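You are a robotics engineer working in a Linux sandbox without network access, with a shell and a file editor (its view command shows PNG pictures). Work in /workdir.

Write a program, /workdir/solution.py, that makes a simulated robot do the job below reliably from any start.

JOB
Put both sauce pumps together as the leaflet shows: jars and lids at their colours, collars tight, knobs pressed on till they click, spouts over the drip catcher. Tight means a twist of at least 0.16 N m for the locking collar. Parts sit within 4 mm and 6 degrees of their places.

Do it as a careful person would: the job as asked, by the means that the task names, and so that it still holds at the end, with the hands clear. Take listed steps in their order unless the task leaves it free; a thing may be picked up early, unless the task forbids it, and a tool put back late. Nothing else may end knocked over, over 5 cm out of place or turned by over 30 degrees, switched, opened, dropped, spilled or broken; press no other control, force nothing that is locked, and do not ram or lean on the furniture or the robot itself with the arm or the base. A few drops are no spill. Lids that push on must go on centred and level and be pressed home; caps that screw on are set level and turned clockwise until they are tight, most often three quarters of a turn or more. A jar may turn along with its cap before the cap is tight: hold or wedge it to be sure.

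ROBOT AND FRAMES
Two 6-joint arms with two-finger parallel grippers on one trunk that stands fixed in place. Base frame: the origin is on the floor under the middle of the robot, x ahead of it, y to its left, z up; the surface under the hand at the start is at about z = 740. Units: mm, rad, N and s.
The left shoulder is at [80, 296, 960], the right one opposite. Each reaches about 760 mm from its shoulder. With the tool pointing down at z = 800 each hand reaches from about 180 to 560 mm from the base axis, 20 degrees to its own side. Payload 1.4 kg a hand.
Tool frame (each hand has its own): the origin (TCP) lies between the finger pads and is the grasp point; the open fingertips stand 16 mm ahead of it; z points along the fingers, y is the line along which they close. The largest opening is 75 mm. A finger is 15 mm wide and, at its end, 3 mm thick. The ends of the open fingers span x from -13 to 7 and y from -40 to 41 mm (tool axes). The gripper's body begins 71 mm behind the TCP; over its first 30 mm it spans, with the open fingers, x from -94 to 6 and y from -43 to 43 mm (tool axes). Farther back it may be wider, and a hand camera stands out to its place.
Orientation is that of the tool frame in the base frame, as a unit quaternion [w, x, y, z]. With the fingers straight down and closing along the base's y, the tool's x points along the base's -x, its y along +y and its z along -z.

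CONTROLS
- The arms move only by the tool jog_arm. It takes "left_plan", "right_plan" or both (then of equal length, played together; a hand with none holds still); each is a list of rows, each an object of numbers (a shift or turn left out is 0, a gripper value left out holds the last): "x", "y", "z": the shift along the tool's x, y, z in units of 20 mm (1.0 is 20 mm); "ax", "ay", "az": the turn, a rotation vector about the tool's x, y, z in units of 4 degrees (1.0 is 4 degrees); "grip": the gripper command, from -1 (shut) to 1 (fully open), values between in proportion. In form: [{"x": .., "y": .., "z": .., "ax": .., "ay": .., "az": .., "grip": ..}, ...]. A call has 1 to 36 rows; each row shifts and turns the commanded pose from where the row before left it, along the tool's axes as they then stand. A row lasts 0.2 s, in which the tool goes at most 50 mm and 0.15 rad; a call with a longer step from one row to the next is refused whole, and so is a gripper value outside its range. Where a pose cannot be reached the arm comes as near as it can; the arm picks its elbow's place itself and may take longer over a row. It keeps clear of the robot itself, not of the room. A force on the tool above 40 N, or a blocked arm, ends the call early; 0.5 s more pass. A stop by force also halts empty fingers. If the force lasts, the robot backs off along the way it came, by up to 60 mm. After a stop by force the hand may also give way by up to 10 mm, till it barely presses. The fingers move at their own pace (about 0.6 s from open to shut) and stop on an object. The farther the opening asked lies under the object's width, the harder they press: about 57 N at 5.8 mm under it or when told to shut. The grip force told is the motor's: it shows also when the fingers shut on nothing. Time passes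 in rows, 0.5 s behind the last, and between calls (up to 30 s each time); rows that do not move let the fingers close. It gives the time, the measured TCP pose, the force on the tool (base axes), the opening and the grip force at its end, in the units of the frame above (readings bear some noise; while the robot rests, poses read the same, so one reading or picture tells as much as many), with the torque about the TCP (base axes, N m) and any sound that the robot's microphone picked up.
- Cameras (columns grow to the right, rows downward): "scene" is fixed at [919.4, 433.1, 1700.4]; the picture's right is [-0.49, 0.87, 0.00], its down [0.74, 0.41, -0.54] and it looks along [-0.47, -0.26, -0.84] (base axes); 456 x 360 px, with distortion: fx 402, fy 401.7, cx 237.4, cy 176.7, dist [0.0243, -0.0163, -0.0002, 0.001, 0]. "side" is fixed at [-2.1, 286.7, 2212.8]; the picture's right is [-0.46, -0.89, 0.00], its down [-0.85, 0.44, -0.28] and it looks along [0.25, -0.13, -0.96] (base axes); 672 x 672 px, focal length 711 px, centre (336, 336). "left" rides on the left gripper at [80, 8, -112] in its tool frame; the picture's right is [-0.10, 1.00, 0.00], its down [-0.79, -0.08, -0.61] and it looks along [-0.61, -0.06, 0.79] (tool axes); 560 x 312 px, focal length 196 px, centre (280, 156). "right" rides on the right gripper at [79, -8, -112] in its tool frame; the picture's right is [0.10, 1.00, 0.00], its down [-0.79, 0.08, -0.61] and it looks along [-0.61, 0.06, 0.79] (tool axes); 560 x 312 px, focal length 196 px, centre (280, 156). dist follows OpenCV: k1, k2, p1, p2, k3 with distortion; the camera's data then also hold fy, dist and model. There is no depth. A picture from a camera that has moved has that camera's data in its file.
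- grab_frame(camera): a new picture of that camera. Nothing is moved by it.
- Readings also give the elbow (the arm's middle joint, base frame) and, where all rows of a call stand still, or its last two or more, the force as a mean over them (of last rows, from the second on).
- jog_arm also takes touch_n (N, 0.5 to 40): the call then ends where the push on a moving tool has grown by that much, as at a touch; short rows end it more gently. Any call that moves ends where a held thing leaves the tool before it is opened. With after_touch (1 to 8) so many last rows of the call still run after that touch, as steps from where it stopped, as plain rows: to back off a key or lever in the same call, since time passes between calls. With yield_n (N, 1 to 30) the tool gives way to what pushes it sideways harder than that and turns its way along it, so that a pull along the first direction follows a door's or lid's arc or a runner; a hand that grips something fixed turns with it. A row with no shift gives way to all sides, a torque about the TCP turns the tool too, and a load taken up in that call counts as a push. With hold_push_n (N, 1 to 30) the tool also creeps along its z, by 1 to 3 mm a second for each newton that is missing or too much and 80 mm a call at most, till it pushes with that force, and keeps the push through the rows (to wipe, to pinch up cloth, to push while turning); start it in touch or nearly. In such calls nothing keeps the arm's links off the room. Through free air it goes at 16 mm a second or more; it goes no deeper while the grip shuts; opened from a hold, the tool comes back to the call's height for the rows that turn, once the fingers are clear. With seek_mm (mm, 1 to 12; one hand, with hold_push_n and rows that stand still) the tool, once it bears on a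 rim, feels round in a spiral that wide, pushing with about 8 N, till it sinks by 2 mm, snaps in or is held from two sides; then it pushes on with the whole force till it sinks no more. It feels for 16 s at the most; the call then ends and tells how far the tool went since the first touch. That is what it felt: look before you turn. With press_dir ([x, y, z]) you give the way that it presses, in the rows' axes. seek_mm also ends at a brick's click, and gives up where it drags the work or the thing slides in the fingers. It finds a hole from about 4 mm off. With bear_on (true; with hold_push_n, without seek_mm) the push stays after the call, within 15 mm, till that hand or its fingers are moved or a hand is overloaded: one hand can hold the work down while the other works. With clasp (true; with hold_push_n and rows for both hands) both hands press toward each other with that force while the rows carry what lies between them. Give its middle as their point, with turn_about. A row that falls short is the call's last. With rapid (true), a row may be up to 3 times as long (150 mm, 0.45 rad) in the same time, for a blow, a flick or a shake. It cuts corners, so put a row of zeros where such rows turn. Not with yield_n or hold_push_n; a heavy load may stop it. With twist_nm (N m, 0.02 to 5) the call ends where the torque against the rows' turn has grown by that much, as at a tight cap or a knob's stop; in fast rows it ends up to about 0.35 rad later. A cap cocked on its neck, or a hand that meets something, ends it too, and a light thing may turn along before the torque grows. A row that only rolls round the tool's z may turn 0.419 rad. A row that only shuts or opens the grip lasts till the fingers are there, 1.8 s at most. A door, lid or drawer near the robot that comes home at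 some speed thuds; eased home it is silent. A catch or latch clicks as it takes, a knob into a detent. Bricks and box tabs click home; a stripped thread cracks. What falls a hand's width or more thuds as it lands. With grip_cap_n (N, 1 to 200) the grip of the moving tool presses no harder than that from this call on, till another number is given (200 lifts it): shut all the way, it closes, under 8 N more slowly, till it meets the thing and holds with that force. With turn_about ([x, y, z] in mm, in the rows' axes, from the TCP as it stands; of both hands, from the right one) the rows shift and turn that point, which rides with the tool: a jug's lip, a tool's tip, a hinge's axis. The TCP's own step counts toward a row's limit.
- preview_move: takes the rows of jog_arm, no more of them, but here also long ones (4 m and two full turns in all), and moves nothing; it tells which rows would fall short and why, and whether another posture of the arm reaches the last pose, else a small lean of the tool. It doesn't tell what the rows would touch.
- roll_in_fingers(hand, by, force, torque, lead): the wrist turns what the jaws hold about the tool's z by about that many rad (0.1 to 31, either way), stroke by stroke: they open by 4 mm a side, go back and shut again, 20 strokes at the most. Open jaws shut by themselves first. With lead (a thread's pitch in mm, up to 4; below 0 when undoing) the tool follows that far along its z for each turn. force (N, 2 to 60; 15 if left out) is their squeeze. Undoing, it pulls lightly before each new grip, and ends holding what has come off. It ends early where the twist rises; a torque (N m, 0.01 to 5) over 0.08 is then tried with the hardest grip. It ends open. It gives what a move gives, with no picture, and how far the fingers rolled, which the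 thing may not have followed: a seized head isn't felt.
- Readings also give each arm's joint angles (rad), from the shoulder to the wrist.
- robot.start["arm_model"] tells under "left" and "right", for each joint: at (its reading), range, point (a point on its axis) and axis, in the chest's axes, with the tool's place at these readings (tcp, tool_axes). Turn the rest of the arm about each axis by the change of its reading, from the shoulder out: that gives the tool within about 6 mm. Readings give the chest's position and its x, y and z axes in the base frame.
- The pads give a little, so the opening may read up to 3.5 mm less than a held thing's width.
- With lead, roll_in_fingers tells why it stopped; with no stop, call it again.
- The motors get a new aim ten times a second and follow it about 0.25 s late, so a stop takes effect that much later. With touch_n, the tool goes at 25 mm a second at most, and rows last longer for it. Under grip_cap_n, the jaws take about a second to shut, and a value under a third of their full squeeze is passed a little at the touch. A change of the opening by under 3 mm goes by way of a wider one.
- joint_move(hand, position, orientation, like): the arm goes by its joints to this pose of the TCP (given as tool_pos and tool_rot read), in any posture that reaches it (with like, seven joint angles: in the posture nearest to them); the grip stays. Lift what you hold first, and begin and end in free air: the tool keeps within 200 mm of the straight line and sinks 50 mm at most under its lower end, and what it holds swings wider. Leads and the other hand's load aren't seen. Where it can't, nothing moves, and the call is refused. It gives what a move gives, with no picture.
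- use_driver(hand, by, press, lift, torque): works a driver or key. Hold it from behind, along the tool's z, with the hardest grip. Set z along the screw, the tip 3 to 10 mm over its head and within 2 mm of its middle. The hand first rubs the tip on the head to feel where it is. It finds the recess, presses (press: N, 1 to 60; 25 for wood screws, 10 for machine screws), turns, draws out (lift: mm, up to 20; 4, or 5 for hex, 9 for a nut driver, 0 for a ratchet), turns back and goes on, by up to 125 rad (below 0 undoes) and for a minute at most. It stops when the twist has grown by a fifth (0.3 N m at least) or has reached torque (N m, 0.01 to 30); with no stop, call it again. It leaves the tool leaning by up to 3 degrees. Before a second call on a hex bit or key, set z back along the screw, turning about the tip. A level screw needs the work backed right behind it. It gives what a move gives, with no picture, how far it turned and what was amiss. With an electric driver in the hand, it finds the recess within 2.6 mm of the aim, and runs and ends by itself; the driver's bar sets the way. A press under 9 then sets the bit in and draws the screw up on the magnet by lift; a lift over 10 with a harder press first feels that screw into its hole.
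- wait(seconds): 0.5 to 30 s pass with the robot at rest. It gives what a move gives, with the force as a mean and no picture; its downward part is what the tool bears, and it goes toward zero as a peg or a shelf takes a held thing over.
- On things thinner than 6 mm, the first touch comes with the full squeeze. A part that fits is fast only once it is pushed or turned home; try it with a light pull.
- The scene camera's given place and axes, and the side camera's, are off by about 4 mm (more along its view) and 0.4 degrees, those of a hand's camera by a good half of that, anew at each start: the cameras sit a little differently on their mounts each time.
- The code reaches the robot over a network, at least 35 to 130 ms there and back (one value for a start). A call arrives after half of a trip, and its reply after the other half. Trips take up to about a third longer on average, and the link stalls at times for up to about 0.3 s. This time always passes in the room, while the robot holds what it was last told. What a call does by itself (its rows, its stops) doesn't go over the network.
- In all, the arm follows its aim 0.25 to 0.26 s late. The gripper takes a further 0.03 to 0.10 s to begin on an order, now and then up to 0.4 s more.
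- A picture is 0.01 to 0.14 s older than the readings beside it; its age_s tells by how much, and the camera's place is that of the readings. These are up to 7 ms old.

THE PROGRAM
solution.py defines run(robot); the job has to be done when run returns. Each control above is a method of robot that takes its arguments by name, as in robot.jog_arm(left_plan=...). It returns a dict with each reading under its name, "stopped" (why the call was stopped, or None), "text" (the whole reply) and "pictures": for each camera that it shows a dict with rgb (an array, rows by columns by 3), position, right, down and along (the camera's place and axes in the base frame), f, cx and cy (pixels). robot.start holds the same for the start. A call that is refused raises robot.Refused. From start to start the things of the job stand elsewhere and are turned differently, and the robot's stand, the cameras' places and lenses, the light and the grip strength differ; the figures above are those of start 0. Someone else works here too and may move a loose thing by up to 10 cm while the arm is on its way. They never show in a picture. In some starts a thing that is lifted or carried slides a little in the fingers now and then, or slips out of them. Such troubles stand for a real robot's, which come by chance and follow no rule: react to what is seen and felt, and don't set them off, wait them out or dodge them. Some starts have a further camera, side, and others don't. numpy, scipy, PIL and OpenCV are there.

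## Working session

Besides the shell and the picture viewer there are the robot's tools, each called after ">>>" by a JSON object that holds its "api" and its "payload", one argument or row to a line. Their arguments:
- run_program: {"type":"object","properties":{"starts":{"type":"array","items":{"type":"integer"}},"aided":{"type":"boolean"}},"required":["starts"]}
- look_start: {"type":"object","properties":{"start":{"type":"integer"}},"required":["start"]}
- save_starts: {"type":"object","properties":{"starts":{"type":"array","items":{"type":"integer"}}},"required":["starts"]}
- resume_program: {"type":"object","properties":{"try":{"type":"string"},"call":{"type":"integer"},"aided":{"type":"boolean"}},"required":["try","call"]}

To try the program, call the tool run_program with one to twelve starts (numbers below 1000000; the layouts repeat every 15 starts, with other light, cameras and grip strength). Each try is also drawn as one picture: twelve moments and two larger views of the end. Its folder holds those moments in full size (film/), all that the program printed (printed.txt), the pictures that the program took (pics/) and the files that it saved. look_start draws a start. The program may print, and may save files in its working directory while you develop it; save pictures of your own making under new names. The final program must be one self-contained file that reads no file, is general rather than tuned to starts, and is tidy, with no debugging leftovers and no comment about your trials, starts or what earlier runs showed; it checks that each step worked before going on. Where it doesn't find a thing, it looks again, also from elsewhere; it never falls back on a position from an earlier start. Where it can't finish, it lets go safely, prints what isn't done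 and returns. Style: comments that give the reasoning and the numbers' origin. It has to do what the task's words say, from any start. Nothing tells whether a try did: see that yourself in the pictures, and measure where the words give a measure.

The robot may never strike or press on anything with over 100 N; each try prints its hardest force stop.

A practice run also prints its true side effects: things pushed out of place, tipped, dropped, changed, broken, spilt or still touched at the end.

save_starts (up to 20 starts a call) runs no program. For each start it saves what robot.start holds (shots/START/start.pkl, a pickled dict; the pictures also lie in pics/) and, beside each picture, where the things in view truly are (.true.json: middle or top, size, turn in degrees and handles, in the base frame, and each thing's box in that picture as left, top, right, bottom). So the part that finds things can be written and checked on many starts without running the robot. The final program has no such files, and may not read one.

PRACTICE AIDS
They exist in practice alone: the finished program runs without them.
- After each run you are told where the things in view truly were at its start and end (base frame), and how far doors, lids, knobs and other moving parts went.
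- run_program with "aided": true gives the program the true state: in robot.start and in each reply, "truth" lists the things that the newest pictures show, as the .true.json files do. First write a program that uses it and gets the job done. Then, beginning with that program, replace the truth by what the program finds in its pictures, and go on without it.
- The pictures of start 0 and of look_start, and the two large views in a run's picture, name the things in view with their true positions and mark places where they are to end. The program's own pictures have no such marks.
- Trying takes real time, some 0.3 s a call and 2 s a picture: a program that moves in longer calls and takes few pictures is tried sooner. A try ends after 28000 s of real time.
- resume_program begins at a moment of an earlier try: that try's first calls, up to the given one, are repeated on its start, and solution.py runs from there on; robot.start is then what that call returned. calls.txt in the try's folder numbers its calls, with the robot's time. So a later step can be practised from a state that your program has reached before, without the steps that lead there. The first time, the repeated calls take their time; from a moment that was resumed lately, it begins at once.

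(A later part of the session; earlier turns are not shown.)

```bash
cd /workdir; cat src/skills.py
```

```text
# ---------------------------------------------------------------- what a hand does

def tool_at(hand, bearing, radius, height, tilt, roll=0):
    """A tool pose by its bearing (outward) and distance from the arm's axis, its tilt away from it, and its roll."""
    R = rot_z(bearing * SIDE[hand])
    return frame(arm_base(hand) * [1, 1, 0] + R @ [radius, 0, height], R @ rot_y(-tilt) @ rot_z(roll * SIDE[hand]) @ DOWN)


PARKED = (20, 270, 980, 0, 0)
# Views that between them show all of the table that the arms reach, from above anything that stands on it.
SURVEY = {'left': [(50, 330, 950, 20, -90), (20, 365, 950, 0, -60), (-5, 355, 950, 0, -55), (-25, 390, 950, 5, -90), (-30, 300, 960, -10, 0),
                   (0, 360, 950, 0, 60), (20, 420, 950, 5, 85), (20, 435, 960, 15, 45), PARKED],
          'right': [(-35, 470, 950, 10, -85), (-20, 390, 950, 5, -90), (-15, 370, 950, 0, -65), (-20, 420, 950, 10, 0), (-40, 300, 950, -12, 0),
                    (5, 350, 950, 0, 65), (10, 330, 950, 0, 90), (-20, 400, 950, 5, 90), PARKED]}


class Worker:
    """Picks parts up, carries them and puts them in place, looking before each step and checking after it."""

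    def __init__(self, robot):
        self.world = World(robot)
        self.planner = Planner(self.world)
        self.surveys, self.legs = 0, {}
        self.in_doubt = True  # whether the table has to be looked over before anything else
        self.unconfirmed = []  # kinds and seats where the hand felt a part go in, but the pictures did not bear it out
        self.trying = None  # the arm and tool pose that get the blame if something fails now

    def move(self, arm, T, opening=None):
        if not arm.sure:
            arm.resync()
        arm.parked = False
        path = self.planner.route(arm, T, opening or 0)
        if path:
            arm.follow(path, opening, still=1)

    def park(self, arm):
        if not arm.parked:
            self.move(arm, tool_at(arm.hand, *PARKED))
            arm.parked = True

    def travel(self, arm, T, opening=None):
        """The other arm is parked first, unless it is holding a part out."""
        other = self.world.other(arm)
        if not other.held:
            self.park(other)
        self.move(arm, T, opening)

    def survey(self):
        """Looks over the table and finds what is not accounted for. The views differ from one survey to the next, and
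        an arm that has just missed something adds its close view of the spot."""
        world, random = self.world, np.random.default_rng(self.surveys)
        world.forget_pictures()
        for arm in world.arms.values():
            if self.surveys and not arm.parked:
                world.look(arm)
        for hand, arm in world.arms.items():
            for view in SURVEY[hand]:
                view = view + min(self.surveys, 1) * random.uniform(-1, 1, 5) * [8, 20, 0, 6, 20]
                poses = (tool_at(hand, *(view + k * np.array([-1.5, -4, 12, 0, 0]))) for k in range(8))
                T = next((T for T in poses if self.planner.room(placed(T, hand_points(0)))[0] > 25 and arm.awkwardness(T) < np.inf), None)
                if T is not None:
                    self.travel(arm, T, 0)
                    world.look(arm)
        self.surveys += 1
        Finder(world).find_all()
        world.forget_pictures()

    def take_stock(self):
        """Surveys the table. A part that was felt to go in, and that two surveys find nowhere else, must be in its seat."""
        def unaccounted():
            return [(kind, seat) for kind, seat in self.unconfirmed if len(self.world.named(kind.name)) < kind.count
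                    and not any(t.parent is seat.parent for t in self.world.named(kind.name))]

        self.survey()
        if unaccounted():
            self.survey()
        while unaccounted():
            kind, seat = unaccounted()[0]
            print(f'A {kind.name} could not be seen in its place, but it went in by feel and lies nowhere else.')
            seat.take(self.world, self.world.add(kind, seat.parent.T @ seat.local, variances(0, 0)))
        self.in_doubt = False

    def see(self, arm, *things):
        """Takes a picture and fits the things in it, along with the nearest mat, which tells how the hand leans."""
        world = self.world
        picture = world.look(arm)
        mat = min(world.mats(), key=lambda m: np.linalg.norm(m.T[:3, 3] - arm.pose()[:3, 3]))
        fits = world.study(picture, {mat: 0, **dict.fromkeys(things)})
        world.forget_pictures()
        return fits

    def locate(self, arm, thing):
        """Makes sure that a loose thing still lies where it is thought to."""
        if not self.see(arm, thing)[thing].good:
            self.search_wider(arm, thing)

    def search_wider(self, arm, thing):
        """A wider search has more chances to be fooled, so the thing has to show more clearly in it."""
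        self.world.loosen(thing, self.world.resting(thing.kind, thing.T, 8, 5))
        fit = self.see(arm, thing)[thing]
        if not fit.good or fit.score < thing.kind.least_score + 0.1:
            raise Lost(thing)

    def reach_for(self, leg, doubt):
        """Brings the open fingers round the part, whose pose is first put in doubt by that covariance."""
        world, thing = self.world, leg.thing
        arm, planned, hold_ = world.arms[leg.hand], thing.T, leg.first_turn @ leg.grip
        arm.sure = False  # small errors of the reckoned command add up, so each job starts from a known one
        self.trying = arm, planned @ hold_
        self.travel(arm, thing.T @ hold_ @ lifted(-BACK), leg.opening)
        world.loosen(thing, doubt)
        self.locate(arm, thing)
        change = gap(planned @ hold_, thing.T @ hold_)
        note('change', change)
        if not world.other(arm).held and (np.linalg.norm(change[:3]) > 7 or np.linalg.norm(change[3:]) > 0.12):
            raise Trouble(f'the {thing.name} lies otherwise than planned for')
        try:
            arm.go(*[thing.T @ hold_ @ lifted(-back) for back in (35, 12, 6, 3, 1.2, 0)], pace=12)  # the tips may touch the ground
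            note('at', arm.miss(thing.T @ hold_))
            fit = self.see(arm, thing)[thing]
            if fit.count > 25 and fit.score < 0.7 * thing.kind.least_score:
                raise Lost(thing)
            note('seen', arm.miss(thing.T @ hold_))
            arm.settle(thing.T @ hold_, np.array([1.5, 1.5, 1.2]))
            note('settled', arm.miss(thing.T @ hold_))
            if np.linalg.norm(arm.miss(thing.T @ hold_)) > 5:
                raise Trouble(f'the {arm.hand} hand does not get at the {thing.name}')
        except Trouble:
            self.back_off(arm)
            raise
        return arm

    def grasp(self, leg, doubt):
        world, thing = self.world, leg.thing
        arm = self.reach_for(leg, doubt)
        arm.set_grip(0)
        note('width', arm.width, leg.width, arm.reply[arm.hand + '_grip_force'])
        if not max(leg.width - 5, 0.8) < arm.width < leg.width + 3:
            arm.set_grip(leg.opening)
            self.back_off(arm)
            raise Lost(thing)
        # The pads have drawn the part to their middle.
        held = inv(arm.pose()) @ thing.T @ leg.first_turn
        world.put(thing, shifted(held, -Y_AXIS * (held @ leg.grip)[1, 3]), variances(0, 0), arm)
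        arm.gripped = arm.width
        self.allow_slide(thing, 1.2, 2.0)
        return arm

    def pick(self, leg):
        thing = leg.thing
        arm = self.grasp(leg, self.world.resting(thing.kind, thing.T, 2.5, 2.5))
        arm.go(shifted(arm.pose(), UP * leg.rise), pace=10)
        self.check_held(arm)
        note('in hand', gap(leg.grip, inv(thing.T)))
        return arm

    def pass_over(self, giver, leg):
        """Holds the part out for the other hand, which looks for it and takes it like any other."""
        world, thing = self.world, leg.thing
        self.trying = giver, leg.goal @ leg.grip
        self.travel(giver, leg.goal @ inv(thing.T))
        self.allow_slide(thing, 0.5, 1.0)
        self.check_held(giver)
        held = thing.T
        world.offer(thing)
        try:
            taker = self.grasp(leg.onward, variances(2.5, 1.5))
        except Trouble as trouble:
            world.put(thing, held, variances(1, 2), giver)
            raise Trouble(f'the {thing.name} was not passed over: {trouble}')
        giver.held = None
        self.let_go(giver)
        self.allow_slide(thing, 1.5, 3.0)
        self.park(giver)
        self.check_held(taker)
        note('in hand', gap(leg.onward.grip, inv(thing.T)))
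        return taker

    def allow_slide(self, thing, mm, deg):
        """A held part may have slid along the pads and turned between them."""
        A = adjoint(inv(thing.T))
        self.world.loosen(thing, A @ variances([mm, 0.3 * mm, mm], [0.5 * deg, deg, 0.5 * deg]) @ A.T)

    def check_held(self, arm, *things):
        """Finds how the held part sits in the fingers. Of a ball too little shows, but the jaws' width tells."""
        thing = arm.held
        if arm.empty():
            raise Trouble(f'the {thing.name} slipped out')
        fits = self.see(arm, thing, *things)
        if not fits[thing].good and fits[thing].count > 25:
            self.allow_slide(thing, 5, 12)
            if not self.see(arm, thing)[thing].good:
                raise Trouble(f'the {thing.name} has shifted in the fingers')
        return fits

    def back_off(self, arm):
        arm.go(arm.pose() @ lifted(-BACK), pace=14, touching=not arm.sure)

    def let_go(self, arm):
        arm.set_grip(min(arm.width + 3 + LOOSE, 75))
        self.back_off(arm)

    def set_down(self, arm, leg, checked=True):
        world, thing, goal = self.world, leg.thing, leg.goal @ leg.last_turn
        self.trying = arm, goal @ leg.grip
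        self.travel(arm, shifted(goal, UP * 20) @ inv(thing.T))
        if checked:
            self.allow_slide(thing, 0.5, 1.0)
            self.check_held(arm)
        tool = goal @ inv(thing.T)
        arm.go(shifted(tool, UP * 6), pace=8)
        arm.go(shifted(tool, -UP * 1.5), pace=3, still=2, touching=True)
        note('down', arm.miss(tool))
        rest = shifted(leg.goal, (arm.pose() @ thing.T - goal)[:3, 3] * [1, 1, 0])
        world.put(thing, rest, world.resting(thing.kind, rest, 2, 2))
        thing.rise = LIFT
        self.let_go(arm)
        self.locate(arm, thing)

    def around(self, part):
        """The stand, and what shows of the part's pump; all of these may have been shifted within their play."""
        world, top = self.world, part
        while top.parent and top.parent.parent:
            top = top.parent
        stand = top.parent or top
        shown = [t for t in world.family(top) if t.name not in ('ball', 'spring')] if top.parent else []
        world.loosen(stand, variances([0.7, 0.7, 0.05], [0.02, 0.02, 0.3]))
        for thing in shown:
            world.loosen(thing, variances([0.7, 0.7, 0.2], 0.3))
        return [stand] + shown

    def enter(self, arm, leg, seat):
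        """Leads the held part down into its seat. Where it stays up on a rim, the hand circles till it drops in."""
        thing, bias = leg.thing, np.zeros(3)

        def tool(height):
            return shifted(seat.parent.T @ seat.local @ leg.last_turn, UP * height + bias) @ inv(thing.T)

        def foot():
            return apply(thing.T @ inv(leg.last_turn), UP * thing.shape.low[2])

        def miss(height=0):
            return arm.miss(tool(height), foot())

        def look():
            self.allow_slide(thing, 0.4, 0.7)
            shown = self.around(seat.parent)
            fits = self.check_held(arm, *shown)
            if not any(fits[t].good for t in shown):
                self.search_wider(arm, shown[0])

        def sink(height, pace):
            arm.go(tool(height), pace=pace, touching=True)
            note('sank', height, miss(height), arm.force)
            for widest in (9, 12, 0):
                if miss(max(height, -1))[2] < (7 if seat.shallow else 5) and not (seat.shallow and widest == 9):
                    return True
                if widest:
                    arm.feel_round(-miss(height) * [1, 1, 0], widest)
                    note('circled', miss(height), arm.force)
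            return False

        self.trying = arm, leg.goal @ leg.last_turn @ leg.grip
        self.travel(arm, tool(seat.entry + 15))
        look()
        # A picture tells least along the line of sight, so further tries are made a little nearer and farther.
        for farther in (0, 2, -2, 4, -4):
            bias = farther * unit((arm.pose() @ arm.mount.T)[:3, 2] * [1, 1, 0])
            arm.go(tool(seat.entry + 5), pace=5)
            look()
            arm.settle(tool(seat.entry + 4), np.array([0.9, 0.9, 4]) * max(1, seat.play / 1.2), foot(), 3)
            note('over', miss(seat.entry))
            arm.heard.clear()
            heights = [seat.entry - depth for depth in (9, 18) if depth < seat.entry] + [-4]
            if all(sink(height, pace) for height, pace in zip(heights, (3, 5, 7))):
                if thing.name == 'spout':
                    arm.press(thing.T[:3, 3], 9)
                if thing.name != 'knob' or arm.press(thing.T[:3, 3], 30, {'snap', 'click'}):
                    return
            arm.go(tool(seat.entry + 15), pace=8)
        raise Trouble(f'the {thing.name} would not go in')

    def insert(self, arm, leg, seat):
        """Puts the held part in its seat, lets go and checks that it is there; one that has slipped out on the way may
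        still have fallen in. A knob's click has told already, and a collar is checked as it is turned."""
        world, thing = self.world, leg.thing
        try:
            self.enter(arm, leg, seat)
        except Trouble:
            if not arm.empty():
                raise
        felt = not arm.empty()
        seat.take(world, thing)
        self.let_go(arm)
        note('HEARD', arm.heard)
        try:
            if thing.name == 'ball':
                self.check_ball(arm, thing)
            elif thing.name == 'spring':
                self.check_spring(arm, thing, seat, felt)
            elif not (felt and thing.name in ('knob', 'collar')):
                self.check_seated(arm, thing, seat)
        except Trouble:
            world.put(thing, thing.T, variances(2, 2))
            if felt or thing.name == 'spring':
                self.unconfirmed.append((thing.kind, seat))
            raise

    def check_seated(self, arm, thing, seat):
        """One view may mislead, so a part counts as loose again only if two more, with a wider search, agree."""
        for doubt in (None, variances([3, 3, 6], 4), variances([5, 5, 12], 9)):
            if doubt is not None:
                self.world.loosen(thing, doubt)
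                self.step_aside(arm, thing)
            fit = self.see(arm, *self.around(seat.parent), thing)[thing]
            note('SITS', fit.score, fit.count, gap(seat.parent.T @ seat.local, thing.T))
            if fit.good and seat.holds(thing):
                return
        raise Trouble(f'the {thing.name} does not sit right') if fit.good else Lost(thing)

    def check_ball(self, arm, ball):
        """Looks down the barrel. A ball's glint is over twice as light as the ring round it; the bare floor is even."""
        body = ball.parent
        turns = [rot_z(yaw) @ rot_y(tilt) @ DOWN for yaw in range(0, 360, 15) for tilt in (8, 18, 28)]
        poses = np.array([frame(apply(body.T, (0, BARREL_Y, z)) - R @ arm.mount.T[:3, 3], R) for z in (262, 282) for R in turns])
        self.move_to_any(arm, poses, [length(gap(arm.pose(), T)) / 500 + T[2, 3] / 50 for T in poses])
        fit = self.see(arm, *self.around(body))[body]
        picture, rings = fit.views[0][0], np.multiply.outer([0, 1, 2, 3, 5], [rot_z(a)[:, 0] for a in range(0, 360, 20)])
        light = lookup(np.float32(picture.rgb[..., 1]), picture.project(apply(fit.T @ in_barrel(21), rings))) + 8
        note('GLINT', light[:-1].max() / np.median(light[-1]), inv(fit.T)[:3, 3])
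        if light[:-1].max() < 1.5 * np.median(light[-1]):
            raise Lost(ball, 'no ball shows in the barrel')

    def check_spring(self, arm, spring, seat, felt):
        """A spring is let go well inside the barrel, and must not be left sticking out of it."""
        world = self.world
        world.tie(spring, seat.parent, seat.local, variances([0.6, 0.6, 6], 1.5))
        fit = self.see(arm, *self.around(seat.parent), spring)[spring]
        note('MOUTH', fit.score, fit.count, gap(seat.parent.T @ seat.local, spring.T))
        if fit.good and fit.score > 0.42:
            raise Trouble('the spring sticks in the mouth of the barrel')
        if not felt:
            raise Lost(spring, 'the spring slipped out')
        seat.take(world, spring)

    def move_to_any(self, arm, poses, costs):
        """Goes to the cheapest of the poses that is in reach and has room, if there is one."""
        costs = arm.awkwardness(poses) + costs
        for k in np.argsort(costs):
            if np.isfinite(costs[k]) and self.planner.room(placed(poses[k], hand_points(arm.width)))[0] > 10:
                return self.move(arm, poses[k])

    def step_aside(self, arm, thing):
        """Takes the hand's camera a little way round the thing."""
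        hub = frame(apply(thing.T, thing.shape.middle))
        steps = list(itertools.product((10, 40), (35, -35, 20, -20, 0)))
        poses = np.array([shifted(hub @ frame(R=rot_z(turn)) @ inv(hub) @ arm.pose(), UP * up) for up, turn in steps])
        self.move_to_any(arm, poses, [up / 60 - abs(turn) / 30 for up, turn in steps])

    def stroke(self, arm, body):
        """The tool poses of the longest clockwise stroke that the wrist and the other pump's rod allow."""
        own = self.world.family(body.parent)
        hub = apply(body.T, (0, BARREL_Y, 114))
        ahead = math.degrees(math.atan2(*(hub - arm_base(arm.hand))[1::-1]))
        runs = [[]]
        for yaw in np.arange(ahead + 120, ahead - 121, -6):
            T = frame(hub, rot_z(yaw) @ DOWN)
            if arm.joint_room(T) > 0.06 and self.planner.room(placed(shifted(T, -UP * 4), hand_points(54)), own)[0] > 3:
                runs[-1].append(T)
            else:
                runs.append([])
        return max(runs, key=len)

    def tighten(self, arm):
        """Turns on in small steps, and tells whether the twist has come to 0.4 N m. A collar runs freely at under
        0.1 N m, so that leaves more than the 0.16 asked for beyond the wrist's friction."""
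        for _ in range(12):
            arm.run(arm.rows_to([arm.aim @ frame(R=rot_z(1.4))] * 2))
            note('tighten', arm.twist(), arm.q[5], arm.reply[arm.hand + '_grip_force'])
            if arm.twist() > 0.4:
                return True
        return False

    def screw(self, collar):
        """Turns a collar clockwise, stroke by stroke, till it is tight. Its thread has three turns, so one that jams
        much sooner, and still stands high, is cocked: that stroke is undone and made again."""
        world, body = self.world, collar.parent
        arm = max(world.arms.values(), key=lambda a: len(self.stroke(a, body)))
        stroke = self.stroke(arm, body)
        if len(stroke) < 4:
            raise Trouble('there is no room to turn the collar')
        self.travel(arm, shifted(stroke[0], UP * 62), 54)
        self.see(arm, *self.around(body))
        try:
            arm.go(self.stroke(arm, body)[0], pace=12)
            for _ in range(1500 // (6 * len(stroke)) + 2):
                self.see(arm, *self.around(body))
                stroke = self.stroke(arm, body)
                note('regrip', arm.miss(stroke[0]), len(stroke), 'collar', (inv(body.T) @ collar.T)[:3, 3])
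                arm.settle(stroke[0], np.array([2, 2, 2]))
                arm.set_grip(0, 35)
                if not 35 < arm.width < 45:
                    raise Trouble('the fingers do not get hold of the collar')
                start = arm.pose()
                path = [shifted(T, (start - stroke[0])[:3, 3] * [0.5, 0.5, 1] - UP) for T in stroke]
                jammed = arm.follow(path[1:], still=1, touching=True, twist_nm=0.2) and self.tighten(arm)
                angle = math.degrees(gap(start, arm.pose())[5] + 0.1) % 360 - 5.7
                note('turned', round(collar.turned + angle), arm.twist(), arm.width, arm.force)
                world.loosen(collar, variances([0, 0, 1.0], 0))
                collar.tight = bool(jammed) and (collar.turned + angle > 600 or (inv(body.T) @ collar.T)[2, 3] < 91)
                if collar.tight:
                    return
                back = slice(min(max(round(angle / 6), 0), len(stroke) - 1), None, -1)
                if jammed:
                    arm.follow(path[back], still=1, touching=True)
                arm.set_grip(54)
                if not jammed:
                    collar.turned += angle
                    arm.follow(stroke[back], still=1)
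            raise Trouble('the collar does not get tight')
        finally:
            self.let_go(arm)

    def bring(self, thing, seat):
        """Takes the part one leg nearer to its seat, or with no seat out of the stand's way."""
        start = Place([thing.T], thing.rise)
        leg = self.planner.leg(thing, start, seat.place()) if seat else self.planner.aside(thing, start, thing.kind.set_down + thing.kind.falls)
        if leg is None:
            raise Lost(thing, f'no way was found to move the {thing.name}')
        note('LEG', thing.name, thing.T[:3, 3], leg.hand, leg.final, bool(leg.onward), round(leg.cost, 1), leg.width)
        self.legs = {leg.hand: leg}
        arm = self.pick(leg)
        if leg.onward:
            arm, leg = self.pass_over(arm, leg), leg.onward
            self.legs[leg.hand] = leg
        if leg.final:
            self.insert(arm, leg, seat)
        else:
            self.set_down(arm, leg)

    def free_hands(self):
        """After a mishap: what is still held is set down on a free spot, and what has slipped out is given up for lost."""
        for arm in self.world.arms.values():
            thing = arm.held
            if arm.bumped:
                arm.bumped, self.in_doubt = False, True
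                arm.go(shifted(arm.pose(), UP * 50), pace=10, touching=True)
            if thing and arm.empty():
                self.world.put(thing, shifted(thing.pose(), -UP * 500), variances(0, 0))  # below the table, it is in no one's way
                raise Lost(thing, f'the {thing.name} was dropped')
            if thing:
                leg = self.planner.put_back(self.legs[arm.hand])
                if leg is None:
                    raise Trouble(f'there is no room to set the {thing.name} down')
                self.set_down(arm, leg, False)

    def draw_stand(self, goal):
        """The stand is too heavy to carry, so the hand takes a little of its weight and slides it."""
        world, stand = self.world, self.world.named('stand')[0]
        leg = self.planner.leg(stand, Place([stand.T], 0.0), Place([goal], 0.0))
        if leg is None or not leg.final:
            return
        arm = self.reach_for(leg, world.resting(stand.kind, stand.T, 2.5, 2.5))
        arm.set_grip(0)
        held, way = inv(arm.pose()) @ stand.T, goal[:3, 3] - stand.T[:3, 3]
        tool = shifted(arm.pose(), way)
        try:
            arm.go(shifted(arm.pose(), UP * 8), shifted(tool, UP * 8 + 8 * unit(way)), pace=10)
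            note('drawn', arm.miss(tool), arm.force)
            arm.go(shifted(arm.pose(), -UP * 1))
        finally:
            T = arm.pose() @ held
            T = frame((*T[:2, 3], TABLE), rot_z(math.degrees(math.atan2(T[1, 0], T[0, 0]))))
            world.put(stand, T, world.resting(stand.kind, T, 3, 2))
            self.let_go(arm)
        self.locate(arm, stand)
        note('stand', gap(goal, stand.T))
```

```bash
cd /workdir; cat src/world.py src/seats.py src/parts.py
```

```text
# ---------------------------------------------------------------- where things are

LIFT = 22.0  # mm by which a part is lifted off the ground, and out of the plungers' holders, before it is carried off


class Thing(Node):
    """A part in the room. While it is held, its pose is kept in the frame of that hand's tool."""

    def __init__(self, kind, T):
        super().__init__(T)
        self.kind, self.shape, self.name = kind, kind.shape, kind.name
        self.holder = None
        self.parent = None  # the part that it sits in or on, once it is in its place
        self.lost = False  # it was not where it should be; till the next survey it still counts as an obstacle there
        self.rise = LIFT  # mm that it must go straight up to come free
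        self.turned, self.tight = 0.0, False  # degrees by which it has been screwed on, and whether that is enough

    def pose(self):
        return self.T if self.holder is None else self.holder.pose() @ self.T


def own_axes(T, covariance):
    """A covariance given along the room's axes, along the axes of T."""
    A = adjoint(frame(R=T[:3, :3].T))
    return A @ covariance @ A.T


class World:
    """The arms, the things and the latest pictures, all tied together in one filter."""

    def __init__(self, robot):
        self.robot, self.filter = robot, Filter()
        self.arms = {hand: Arm(robot, hand) for hand in SIDE}
        self.things, self.pictures = [], []
        self.red_side = None  # the sign of the red pocket's x in the stand's frame
        self.misses = []  # the kinds and places of things that were not there when a hand came for them
        for arm in self.arms.values():
            self.filter.put(arm, [], np.diag(ARM_SPREAD ** 2))
            self.filter.put(arm.mount, [], variances([2.3, 2.3, 3.0], 0.15))
            self.fit_mount(arm, Picture(robot.start['pictures'][arm.hand]))

    def other(self, arm):
        return next(a for a in self.arms.values() if a is not arm)

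    def fit_mount(self, arm, picture):
        """The wide open fingers show where the camera sits."""
        fit = Fit([(picture, np.eye(4), [])], Fingers(arm.width), *self.filter.relation(arm.mount, ORIGIN))
        if fit.score > 0.55:
            self.filter.observe(arm.mount, ORIGIN, fit.T, fit.information, fit.pull)

    def tool_error(self, arm):
        """The terms of the tool pose's error. The wobble is forgotten as the arm leaves the posture it was seen in."""
        kept = np.ones(len(ARM_SPREAD))
        kept[WOBBLE] = math.exp(-np.linalg.norm(arm.q - arm.last_q) / 0.8)
        arm.error, arm.last_q = arm.error * kept, arm.q
        self.filter.put(arm, [(arm, np.diag(kept))], np.diag((1 - kept ** 2) * ARM_SPREAD ** 2))
        return arm.sensitivity()

    def look(self, arm):
        picture = Picture(self.robot.grab_frame(camera=arm.hand)['pictures'][arm.hand])
        error = adjoint(inv(arm.mount.T)) @ self.tool_error(arm)
        picture.T, picture.arm = arm.pose() @ arm.mount.T, arm
        picture.covered = hand_mask(picture, arm.mount.T, arm.width)
        self.filter.put(picture, [(arm, error), (arm.mount, np.eye(6))], variances(0.15, 0.03))
        self.pictures.append(picture)
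        return picture

    def forget_pictures(self):
        while self.pictures:
            self.filter.drop(self.pictures.pop())

    def add(self, kind, T, covariance):
        thing = Thing(kind, T)
        self.things.append(thing)
        self.filter.put(thing, [], covariance)
        return thing

    def remove(self, thing):
        self.things.remove(thing)
        self.filter.drop(thing)

    def put(self, thing, T, covariance, holder=None):
        """Starts afresh on a thing's pose: in the room, or in the frame of the holder's tool."""
        if thing.holder:
            thing.holder.held = None
        thing.T, thing.holder, thing.parent = T, holder, None
        if holder:
            holder.held = thing
        self.filter.put(thing, [], self.spinless(thing.kind, covariance))

    def offer(self, thing):
        """A part that is held out at rest counts as a thing in the room, as well known as the hand that holds it."""
        arm = thing.holder
        error = adjoint(inv(thing.T)) @ self.tool_error(arm)
        thing.T, thing.holder = thing.pose(), None
        self.filter.put(thing, [(thing, np.eye(6)), (arm, error)], variances(0, 0))

    def lose(self, thing):
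        self.misses.append((thing.kind, apply(thing.T, thing.shape.middle)))
        thing.lost = not thing.parent and len(self.family(thing)) == 1

    def move(self, thing, T, covariance):
        """The thing has been found at another place, with all that rides on it."""
        change = T @ inv(thing.T)
        for member in self.family(thing):
            member.T = change @ member.T
        self.loosen(thing, covariance)

    def tie(self, thing, parent, local, play):
        """The thing has that pose in its parent's frame, but for the play."""
        self.put(thing, parent.T @ local, play)
        self.filter.put(thing, [(parent, adjoint(inv(local)))], self.spinless(thing.kind, play))
        thing.parent = parent

    def family(self, thing):
        """The thing and all that rides on it."""
        return [thing] + [t for child in self.things if child.parent is thing for t in self.family(child)]

    def loosen(self, thing, covariance):
        """The thing may have shifted by so much, and what rides on it along with it."""
        shove = Node(thing.T)
        self.filter.put(shove, [], self.spinless(thing.kind, covariance))
        for member in self.family(thing):
            self.filter.put(member, [(member, np.eye(6)), (shove, adjoint(inv(member.T) @ thing.T))], variances(0, 0))
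        self.filter.drop(shove)

    def named(self, name):
        return [thing for thing in self.things if thing.name == name]

    def in_camera(self, picture, thing):
        return inv(picture.arm.mount.T) @ thing.T if thing.holder is picture.arm else inv(picture.T) @ thing.pose()

    def in_the_way(self, picture, shape, T, but=None):
        """The shapes and poses of the things that may hide a shape at T, all in the picture's frame."""
        middle, others = apply(T, shape.middle), [(FOOT_PLATE, inv(picture.T))] if picture.T[0, 3] < 170 else []
        for other in self.things:
            U = self.in_camera(picture, other)
            if other is not but and bar_distance(apply(U, [other.shape.middle]), (0, 0, 0), middle, other.shape.radius)[0] < shape.radius:
                others.append((other.shape, U))
        return others

    def fit(self, picture, thing):
        T, covariance = self.filter.relation(picture.arm.mount if thing.holder else picture, thing)
        return Fit([(picture, np.eye(4), self.in_the_way(picture, thing.shape, T, thing))], thing.shape, T, covariance)

    def accept(self, picture, thing, fit):
        self.filter.observe(picture.arm.mount if thing.holder else picture, thing, fit.T, fit.information, fit.pull)

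    def study(self, picture, things=None):
        """Fits the things, the largest first, and takes in the good fits. Gives each thing's fit."""
        fits = {}
        for thing in sorted(self.things if things is None else things, key=lambda t: -t.shape.radius):
            if thing.holder in (None, picture.arm):
                fit = fits[thing] = self.fit(picture, thing)
                fit.good = fit.count > 20 and fit.score > thing.kind.least_score and fit.surprise < 5
                if fit.good:
                    self.accept(picture, thing, fit)
        return fits

    def mats(self):
        return [thing for thing in self.things if thing.kind.tint == 'green']

    def ground(self, xy):
        """Height of the table or mat at each of the places."""
        z = np.full(len(xy), TABLE)
        for mat in self.mats():
            z[np.abs((xy - mat.T[:2, 3]) @ mat.T[:2, :2]).max(1) < 150] = TABLE + MAT
        return z

    def on_table(self, xy, margin):
        mat, (left, right, front, back) = self.mats()[0].T, FREE_TABLE
        local = (xy - mat[:2, 3]) @ mat[:2, :2]
        return ((local > [left + margin, front + margin]) & (local < [right - margin, back - margin])).all(-1)

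    def underside(self, kind, T):
        """The ground's heights under the part's lowest points."""
        p = apply(T, kind.cloud)
        return self.ground(p[p[:, 2] < p[:, 2].min() + 6, :2])

    def over_stand(self, kind, T):
        return kind.name != 'stand' and any(np.abs(apply(inv(stand.T) @ T, kind.shape.middle)[:2]).max() < 93 for stand in self.named('stand'))

    def grounded(self, kind, T):
        """A scanned pose, moved up or down if it has come to lie over other ground."""
        lowest = apply(T, kind.cloud)[:, 2].min()
        if lowest > TABLE + MAT + 3 or self.over_stand(kind, T):
            return T
        return shifted(T, UP * (self.underside(kind, T).mean() - lowest))

    def resting(self, kind, T, mm, deg):
        """Covariance of a resting part's pose. It is level, unless it lies across the edge of a mat or on the stand."""
        ground = np.hstack([self.underside(kind, shifted(T, (x, y, 0))) for x in (-mm, mm) for y in (-mm, mm)])
        rise, lean = (0.3, 0.15) if np.ptp(ground) == 0 and not self.over_stand(kind, T) else (0.7 * mm, deg)
        if kind.name == 'spout':
            rise, lean = max(rise, 1.0), max(lean, 2.0)
        middle = frame(apply(T, kind.shape.middle))
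        A = adjoint(inv(T) @ middle)
        return self.spinless(kind, A @ variances([mm, mm, rise], [lean, lean, deg]) @ A.T)

    @staticmethod
    def spinless(kind, covariance):
        """A round part's turn about its axis can't be seen and does not matter, so it is held fixed."""
        free = np.array([1, 1, 1, kind.name != 'ball', kind.name != 'ball', not kind.round], float)
        return covariance * np.outer(free, free) + variances(0.01, 0.01)


# ---------------------------------------------------------------- where each part belongs

class Seat:
    """A part's place in the frame of its parent. The part is let go at the pose local, to which it comes straight
    down from entry mm higher, and ends drop mm lower. It has play mm of room to each side. In a shallow seat neither
    a picture nor the hand's height tells for sure that it is down, so it is always worked in by feel."""

    def __init__(self, parent, local, entry, play, drop=0.0, upright=False):
        self.parent, self.local, self.entry, self.play, self.drop, self.upright = parent, local, entry, play, drop, upright
        self.shallow = entry < 8 and not drop

    def place(self):
        return Place([self.parent.T @ self.local], self.entry + 15, upright=self.upright)

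    def holds(self, thing):
        """Whether the part has gone home. A part that is down can be no further to the side than its play allows, so
        its height and its angles are what counts; these are held well within the 4 mm and 6 degrees asked for. Of a
        knob only its click can tell."""
        off, period = inv(self.parent.T @ self.local) @ thing.T, thing.kind.rests[0][1]
        turn = period and (math.degrees(math.atan2(off[1, 0], off[0, 0])) + period / 2) % period - period / 2
        return (np.linalg.norm(off[:2, 3]) < self.play + 4 and -6 < off[2, 3] < 3.3 and math.hypot(180 - tilt_of(off), turn) < 4.5
                and thing.name != 'knob')

    def take(self, world, thing):
        """From now on the part counts as seated here."""
        world.tie(thing, self.parent, lifted(-self.drop) @ self.local, variances([self.play, self.play, 0.7 if self.shallow else 3.0], 1.5))
        thing.rise = self.entry + 15


def in_barrel(z):
    return frame((0, BARREL_Y, z))


def seat_for(name, parent, side):
    return {'jar': lambda: Seat(parent, frame((side * POCKET_X, POCKET_Y, POCKET_FLOOR)), 42, 1.5),
            'catcher': lambda: Seat(parent, frame((0, TRAY_Y, TRAY_FLOOR)), 6, 2.5),
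            'body': lambda: Seat(parent, lifted(3), 82, 1.2),
            'lid': lambda: Seat(parent, lifted(82), 22, 0.6),
            'ball': lambda: Seat(parent, in_barrel(115.5), 0, 3.0, drop=100.5),
            'spring': lambda: Seat(parent, in_barrel(108), 18.5, 0.6, drop=60.5),
            'plunger': lambda: Seat(parent, in_barrel(70.5), 33.5, 0.4),
            'collar': lambda: Seat(parent, in_barrel(96), 62, 0.6, upright=True),
            'knob': lambda: Seat(parent, lifted(78), 11, 0.4),
            'spout': lambda: Seat(parent, frame((0, RISER_Y, 68.3)), 24, 0.4)}[name.split()[-1]]()


def stand_site(world):
    """Where the stand is best worked on, and the parts in its way. A collar can only be screwed on with the fingers
    straight down, which the left arm manages up to 430 mm from its axis; the nearer the right arm is as well, the
    fewer small parts have to be passed over. So the stand is drawn along the gap between the mats."""
    stand = world.named('stand')[0]
    loose = [t for t in world.things if t.name not in FIXED + ('stand',) and not t.parent]
    corners = np.array([(x, y, 0) for x in (-95, 95) for y in (-93.5, 93.5)])
    rim = np.vstack([spread(corners[a], corners[b], 20) for a, b in ((0, 1), (1, 3), (3, 2), (2, 0))] + [corners])
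    options = []
    for shift in np.mgrid[-250:60:10.0, -100:101:10.0, 0:1].reshape(3, -1).T:
        T = shifted(stand.T, shift)
        edge = apply(T, rim * 1.09)[:, :2]
        if shift.any() and (world.ground(edge).max() > TABLE or not world.on_table(edge, -9).all() or edge[:, 0].min() < 185):
            continue
        barrels = apply(T, [(s * POCKET_X, POCKET_Y + BARREL_Y, 0) for s in (-1, 1)])
        left, right = [np.linalg.norm((barrels - arm_base(hand))[:, :2], axis=1).max() for hand in SIDE]
        options.append(((max(left - 420, 0) / 30) ** 2 + (max(right - 450, 0) / 150) ** 2 + 0.5 * shift.any(), T))
    best = (np.inf,)
    for cost, T in sorted(options, key=lambda o: o[0]):
        if cost < best[0]:
            way = [between(stand.T, T, part) for part in (0.2, 0.4, 0.6, 0.8, 1)]
            near = [t for t in loose if np.linalg.norm(t.T[:2, 3] - way[2][:2, 3]) < 400 and (T != stand.T).any()]
            room = {t: min(STAND.distance(apply(inv(U) @ t.T, t.kind.cloud[::4])).min() for U in way) for t in near}
            now = {t: STAND.distance(apply(inv(stand.T) @ t.T, t.kind.cloud[::4])).min() for t in near}
            in_way = [t for t in near if room[t] < min(22, now[t] - 1)]
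            best = min(best, (cost + 0.7 * len(in_way), T, in_way), key=lambda o: o[0])
    return best[1:]


# ---------------------------------------------------------------- the parts

# Sizes were measured in close pictures. Each part's frame has its origin under its middle, z up, y to the back.
TABLE, MAT = 740.0, 8.0
POCKET_X, POCKET_Y, POCKET_FLOOR = 50.2, 31.3, 10.0
TRAY_Y, TRAY_FLOOR = -61.0, 7.0
BARREL_Y, RISER_Y = 20.0, -28.0


def outline_of(corners):
    return list(zip(corners, corners[1:] + corners[:1]))


STAND = Shape([prism(0, 31.55, 95, 61.95, 0, 52), prism(0, -61.95, 95, 31.55, 0, 13)],
              [prism(s * POCKET_X, POCKET_Y, 28.5, 53.4, POCKET_FLOOR, 52) for s in (-1, 1)]
              + [prism(0, TRAY_Y, 82.5, 27.3, TRAY_FLOOR, 13)], step=3.1,
              lines=[line for s in (-1, 1) for line in outline_of(
                  [(s * x, -30.4, z) for x, z in ((20, 32.5), (80, 32.5), (80, 48), (20, 48))])])
JAR = Shape([prism(0, 0, 26.7, 51.7, 0, 85, 6.5)], [prism(0, 0, 24.3, 49.3, 3, 85, 5)], step=2.6)
LID = Shape([prism(0, 0, 28, 53, 0.5, 9)], [disc(0, BARREL_Y, 15.7, 0.5, 9), disc(0, RISER_Y, 10.1, 0.5, 9)], step=2.1)
BODY = Shape([prism(0, 0, 23, 48, 0, 7.3, 8), disc(0, BARREL_Y, 14.8, 7.3, 104), disc(0, RISER_Y, 9.5, 7.3, 92.3)],
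             [disc(0, BARREL_Y, 10.8, 10, 104), disc(0, RISER_Y, 5.8, 60, 92.3)], step=2.1)
CATCHER = Shape([prism(0, 0, 79.8, 24.8, 0, 18, 7)], [prism(0, 0, 77.8, 22.8, 2, 18, 6)], step=2.6)
CATCHER.rows = CATCHER.rows[CATCHER.rows[:, 2] != 2]  # its floor rounds into its walls, so no edge shows there
PLUNGER = Shape([disc(0, 0, 10.4, 0, 16), disc(0, 0, 4.9, 16, 89)], step=2.1)
BALL = Shape([], bars=[((0, 0, 0), (0, 0, 0), 6.9)], ball=6.9)
SPRING = Shape([disc(0, 0, 10.1, -22.2, 22.2)], step=1.6, slack=0.4,
               core=(np.array([(x, y, z) for x in (-7, 7) for y in (-7, 7) for z in np.linspace(-22, 22, 20)]), np.ones((80, 3)) / 3 ** 0.5))
COLLAR = Shape([disc(0, 0, 19.9, 0, 18.7)], [disc(0, 0, 5.7, 15.5, 18.7), disc(0, 0, 15.5, 0, 15.5)], step=1.6)
KNOB = Shape([disc(0, 0, 9, 0, 13.5), disc(0, 0, 15.2, 13.5, 22.3)], step=1.6)
SPOUT_AXIS = np.array([(0, 0, 0), (0, 0, 34)] + [(0, -14 + 14 * math.cos(a), 48 + 14 * math.sin(a)) for a in np.linspace(0, math.pi / 2, 4)]
                      + [(0, -57 - 8 * math.sin(a), 54 + 8 * math.cos(a)) for a in np.linspace(0, math.pi / 2, 3)] + [(0, -65, 42)])
SPOUT_LEGS = list(zip(SPOUT_AXIS, SPOUT_AXIS[1:]))
SPOUT = Shape([disc(0, 0, 5.4, 0, 24), disc(0, 0, 9, 24, 28), disc(0, 0, 5.9, 28, 34), disc(0, -65, 5.9, 42, 54)],
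              bars=[(a, b, 5.9) for a, b in SPOUT_LEGS[1:-1]], step=1.6,
              tube=(np.vstack([spread(a, b, 1.0) for a, b in SPOUT_LEGS]),
                    np.array([unit(b - a) for a, b in SPOUT_LEGS for _ in spread(a, b, 1.0)]), 5.7))
PLUNGER_HOLDERS = [(-116.7, 105.6), (-46.7, 105.6)]
SPOUT_HOLDERS = [(42.7, 116.6), (114.4, 116.6)]
# In the small mat's frame: the table as far as it is free, as left, right, front and back. It stands in a corner of
# the room, and a tray of cloths stands on its right end.
FREE_TABLE = (-887, 283, -199, 605)
SURROUNDINGS = np.array([prism(-1387, 0, 500, 2000, -800, 2000), prism(0, 1105, 2000, 500, -800, 2000), prism(483, -20, 200, 205, -800, 80)])
FOOT_PLATE = Shape([prism(-140, 0, 300, 435, 780, 842)], step=100.0)  # the robot's own; it can hide the table's near edge
LID_RAILS = [(105.5, -74.8), (105.5, 68.3)]
SMALL_MAT = Shape([prism(0, 0, 150, 150, 0, MAT)] + [disc(x, y, 14.4, MAT, 18.7) for x, y in PLUNGER_HOLDERS]
                  + [disc(x, -40, 6.7, MAT, 19.5) for x in (-116.4, -56.4)]
                  + [disc(x, y, 10, MAT, 33) for x, y in SPOUT_HOLDERS],
                  [disc(x, y, 5.8, 10, 33) for x, y in SPOUT_HOLDERS]
                  + [disc(x, y, 10.9, MAT, 18.7) for x, y in PLUNGER_HOLDERS], step=4.1)
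LID_MAT = Shape([prism(0, 0, 150, 150, 0, MAT)]
                + [prism(x, y + s * 42.5, 36, 4, MAT, 19.5) for x, y in LID_RAILS for s in (-1, 1)], step=4.1)
LEAFLET = Shape([prism(0, 0, 210, 149.5, -2, 0)], step=8.0,
                lines=[((x, -142.5, 0), (x, 119.5, 0)) for x in (-101, 0, 101)] + [((-202, y, 0), (202, y, 0)) for y in (-55.5, 32, 119.5)])


class Kind:
    """What is known of a kind of part: how many there are, its tint, the poses in which it usually rests on level
    ground, and those in which it may land after a fall. With each pose goes the turn about the vertical after which
    it looks the same (0 if it is round)."""

    def __init__(self, name, count, shape, tint, rests, falls=(), round_=False, step=4.0, least_score=0.38):
        self.name, self.count, self.shape, self.tint, self.rests, self.round = name, count, shape, tint, rests, round_
        self.cloud, self.step = shape.surface(step), step
        self.least_score = least_score  # the share of its edges that a picture has to show
        self.falls = [(lifted(-(self.cloud @ R[2]).min(), R), period) for R, period in falls]
        self.holders = {'plunger': PLUNGER_HOLDERS, 'spout': SPOUT_HOLDERS}.get(name, [])
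        self.set_down = rests[:2 if name in ('spring', 'spout') else 1]
        # A spout that is held upright can't be laid flat; it is leant over as far as the hand goes, and let fall the rest.
        self.topples = [(lifted(5.5, rot_y(s * 58)), 360) for s in (-1, 1)] if name == 'spout' else []


def lifted(z, R=None):
    return frame((0, 0, z), R)


LEVEL, UPSIDE_DOWN = np.eye(4), rot_y(180)
FIXED = ('small mat', 'lid mat', 'leaflet')
KINDS = {k.name: k for k in [
    Kind('small mat', 1, SMALL_MAT, 'green', [(LEVEL, 360)]),
    Kind('lid mat', 1, LID_MAT, 'green', [(LEVEL, 360)]),
    Kind('leaflet', 1, LEAFLET, 'grey', [(lifted(142, rot_x(66)), 360)], step=10.0, least_score=0.3),
    *[Kind(colour + ' jar', 1, JAR, colour, [(LEVEL, 180)], [(rot_y(90), 360), (rot_x(90), 360)], least_score=0.3)
      for colour in ('red', 'yellow')],
    *[Kind(colour + ' lid', 1, LID, colour, [(LEVEL, 360), (lifted(12), 360)]) for colour in ('red', 'yellow')],
    Kind('stand', 1, STAND, 'grey', [(LEVEL, 360)]),
    Kind('catcher', 1, CATCHER, 'dark', [(LEVEL, 180)], least_score=0.35),
    Kind('body', 2, BODY, 'grey', [(LEVEL, 360)], [(R, 360) for R in (rot_y(95), rot_y(-95), rot_x(97), rot_x(-98))], step=3.0),
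    Kind('collar', 2, COLLAR, 'dark', [(LEVEL, 0)], [(UPSIDE_DOWN, 0), (rot_y(90), 360)], True, 3.0),
    Kind('knob', 2, KNOB, 'dark', [(LEVEL, 0)], [(UPSIDE_DOWN, 0), (rot_y(90), 360), (rot_y(65), 360)], True, 3.0),
    Kind('plunger', 2, PLUNGER, 'grey', [(LEVEL, 0)], [(rot_y(94.3), 360)], True, 3.0),
    Kind('spout', 2, SPOUT, 'grey', [(lifted(10.8, rot_y(s * 95)), 360) for s in (-1, 1)], step=3.0, least_score=0.35),
    Kind('spring', 2, SPRING, 'grey', [(lifted(22.5), 0), (lifted(10.4, rot_y(90)), 180)], (), True, 3.0, 0.32),
    Kind('ball', 2, BALL, 'grey', [(lifted(7), 0)], (), True, 3.0, 0.32)]}
```

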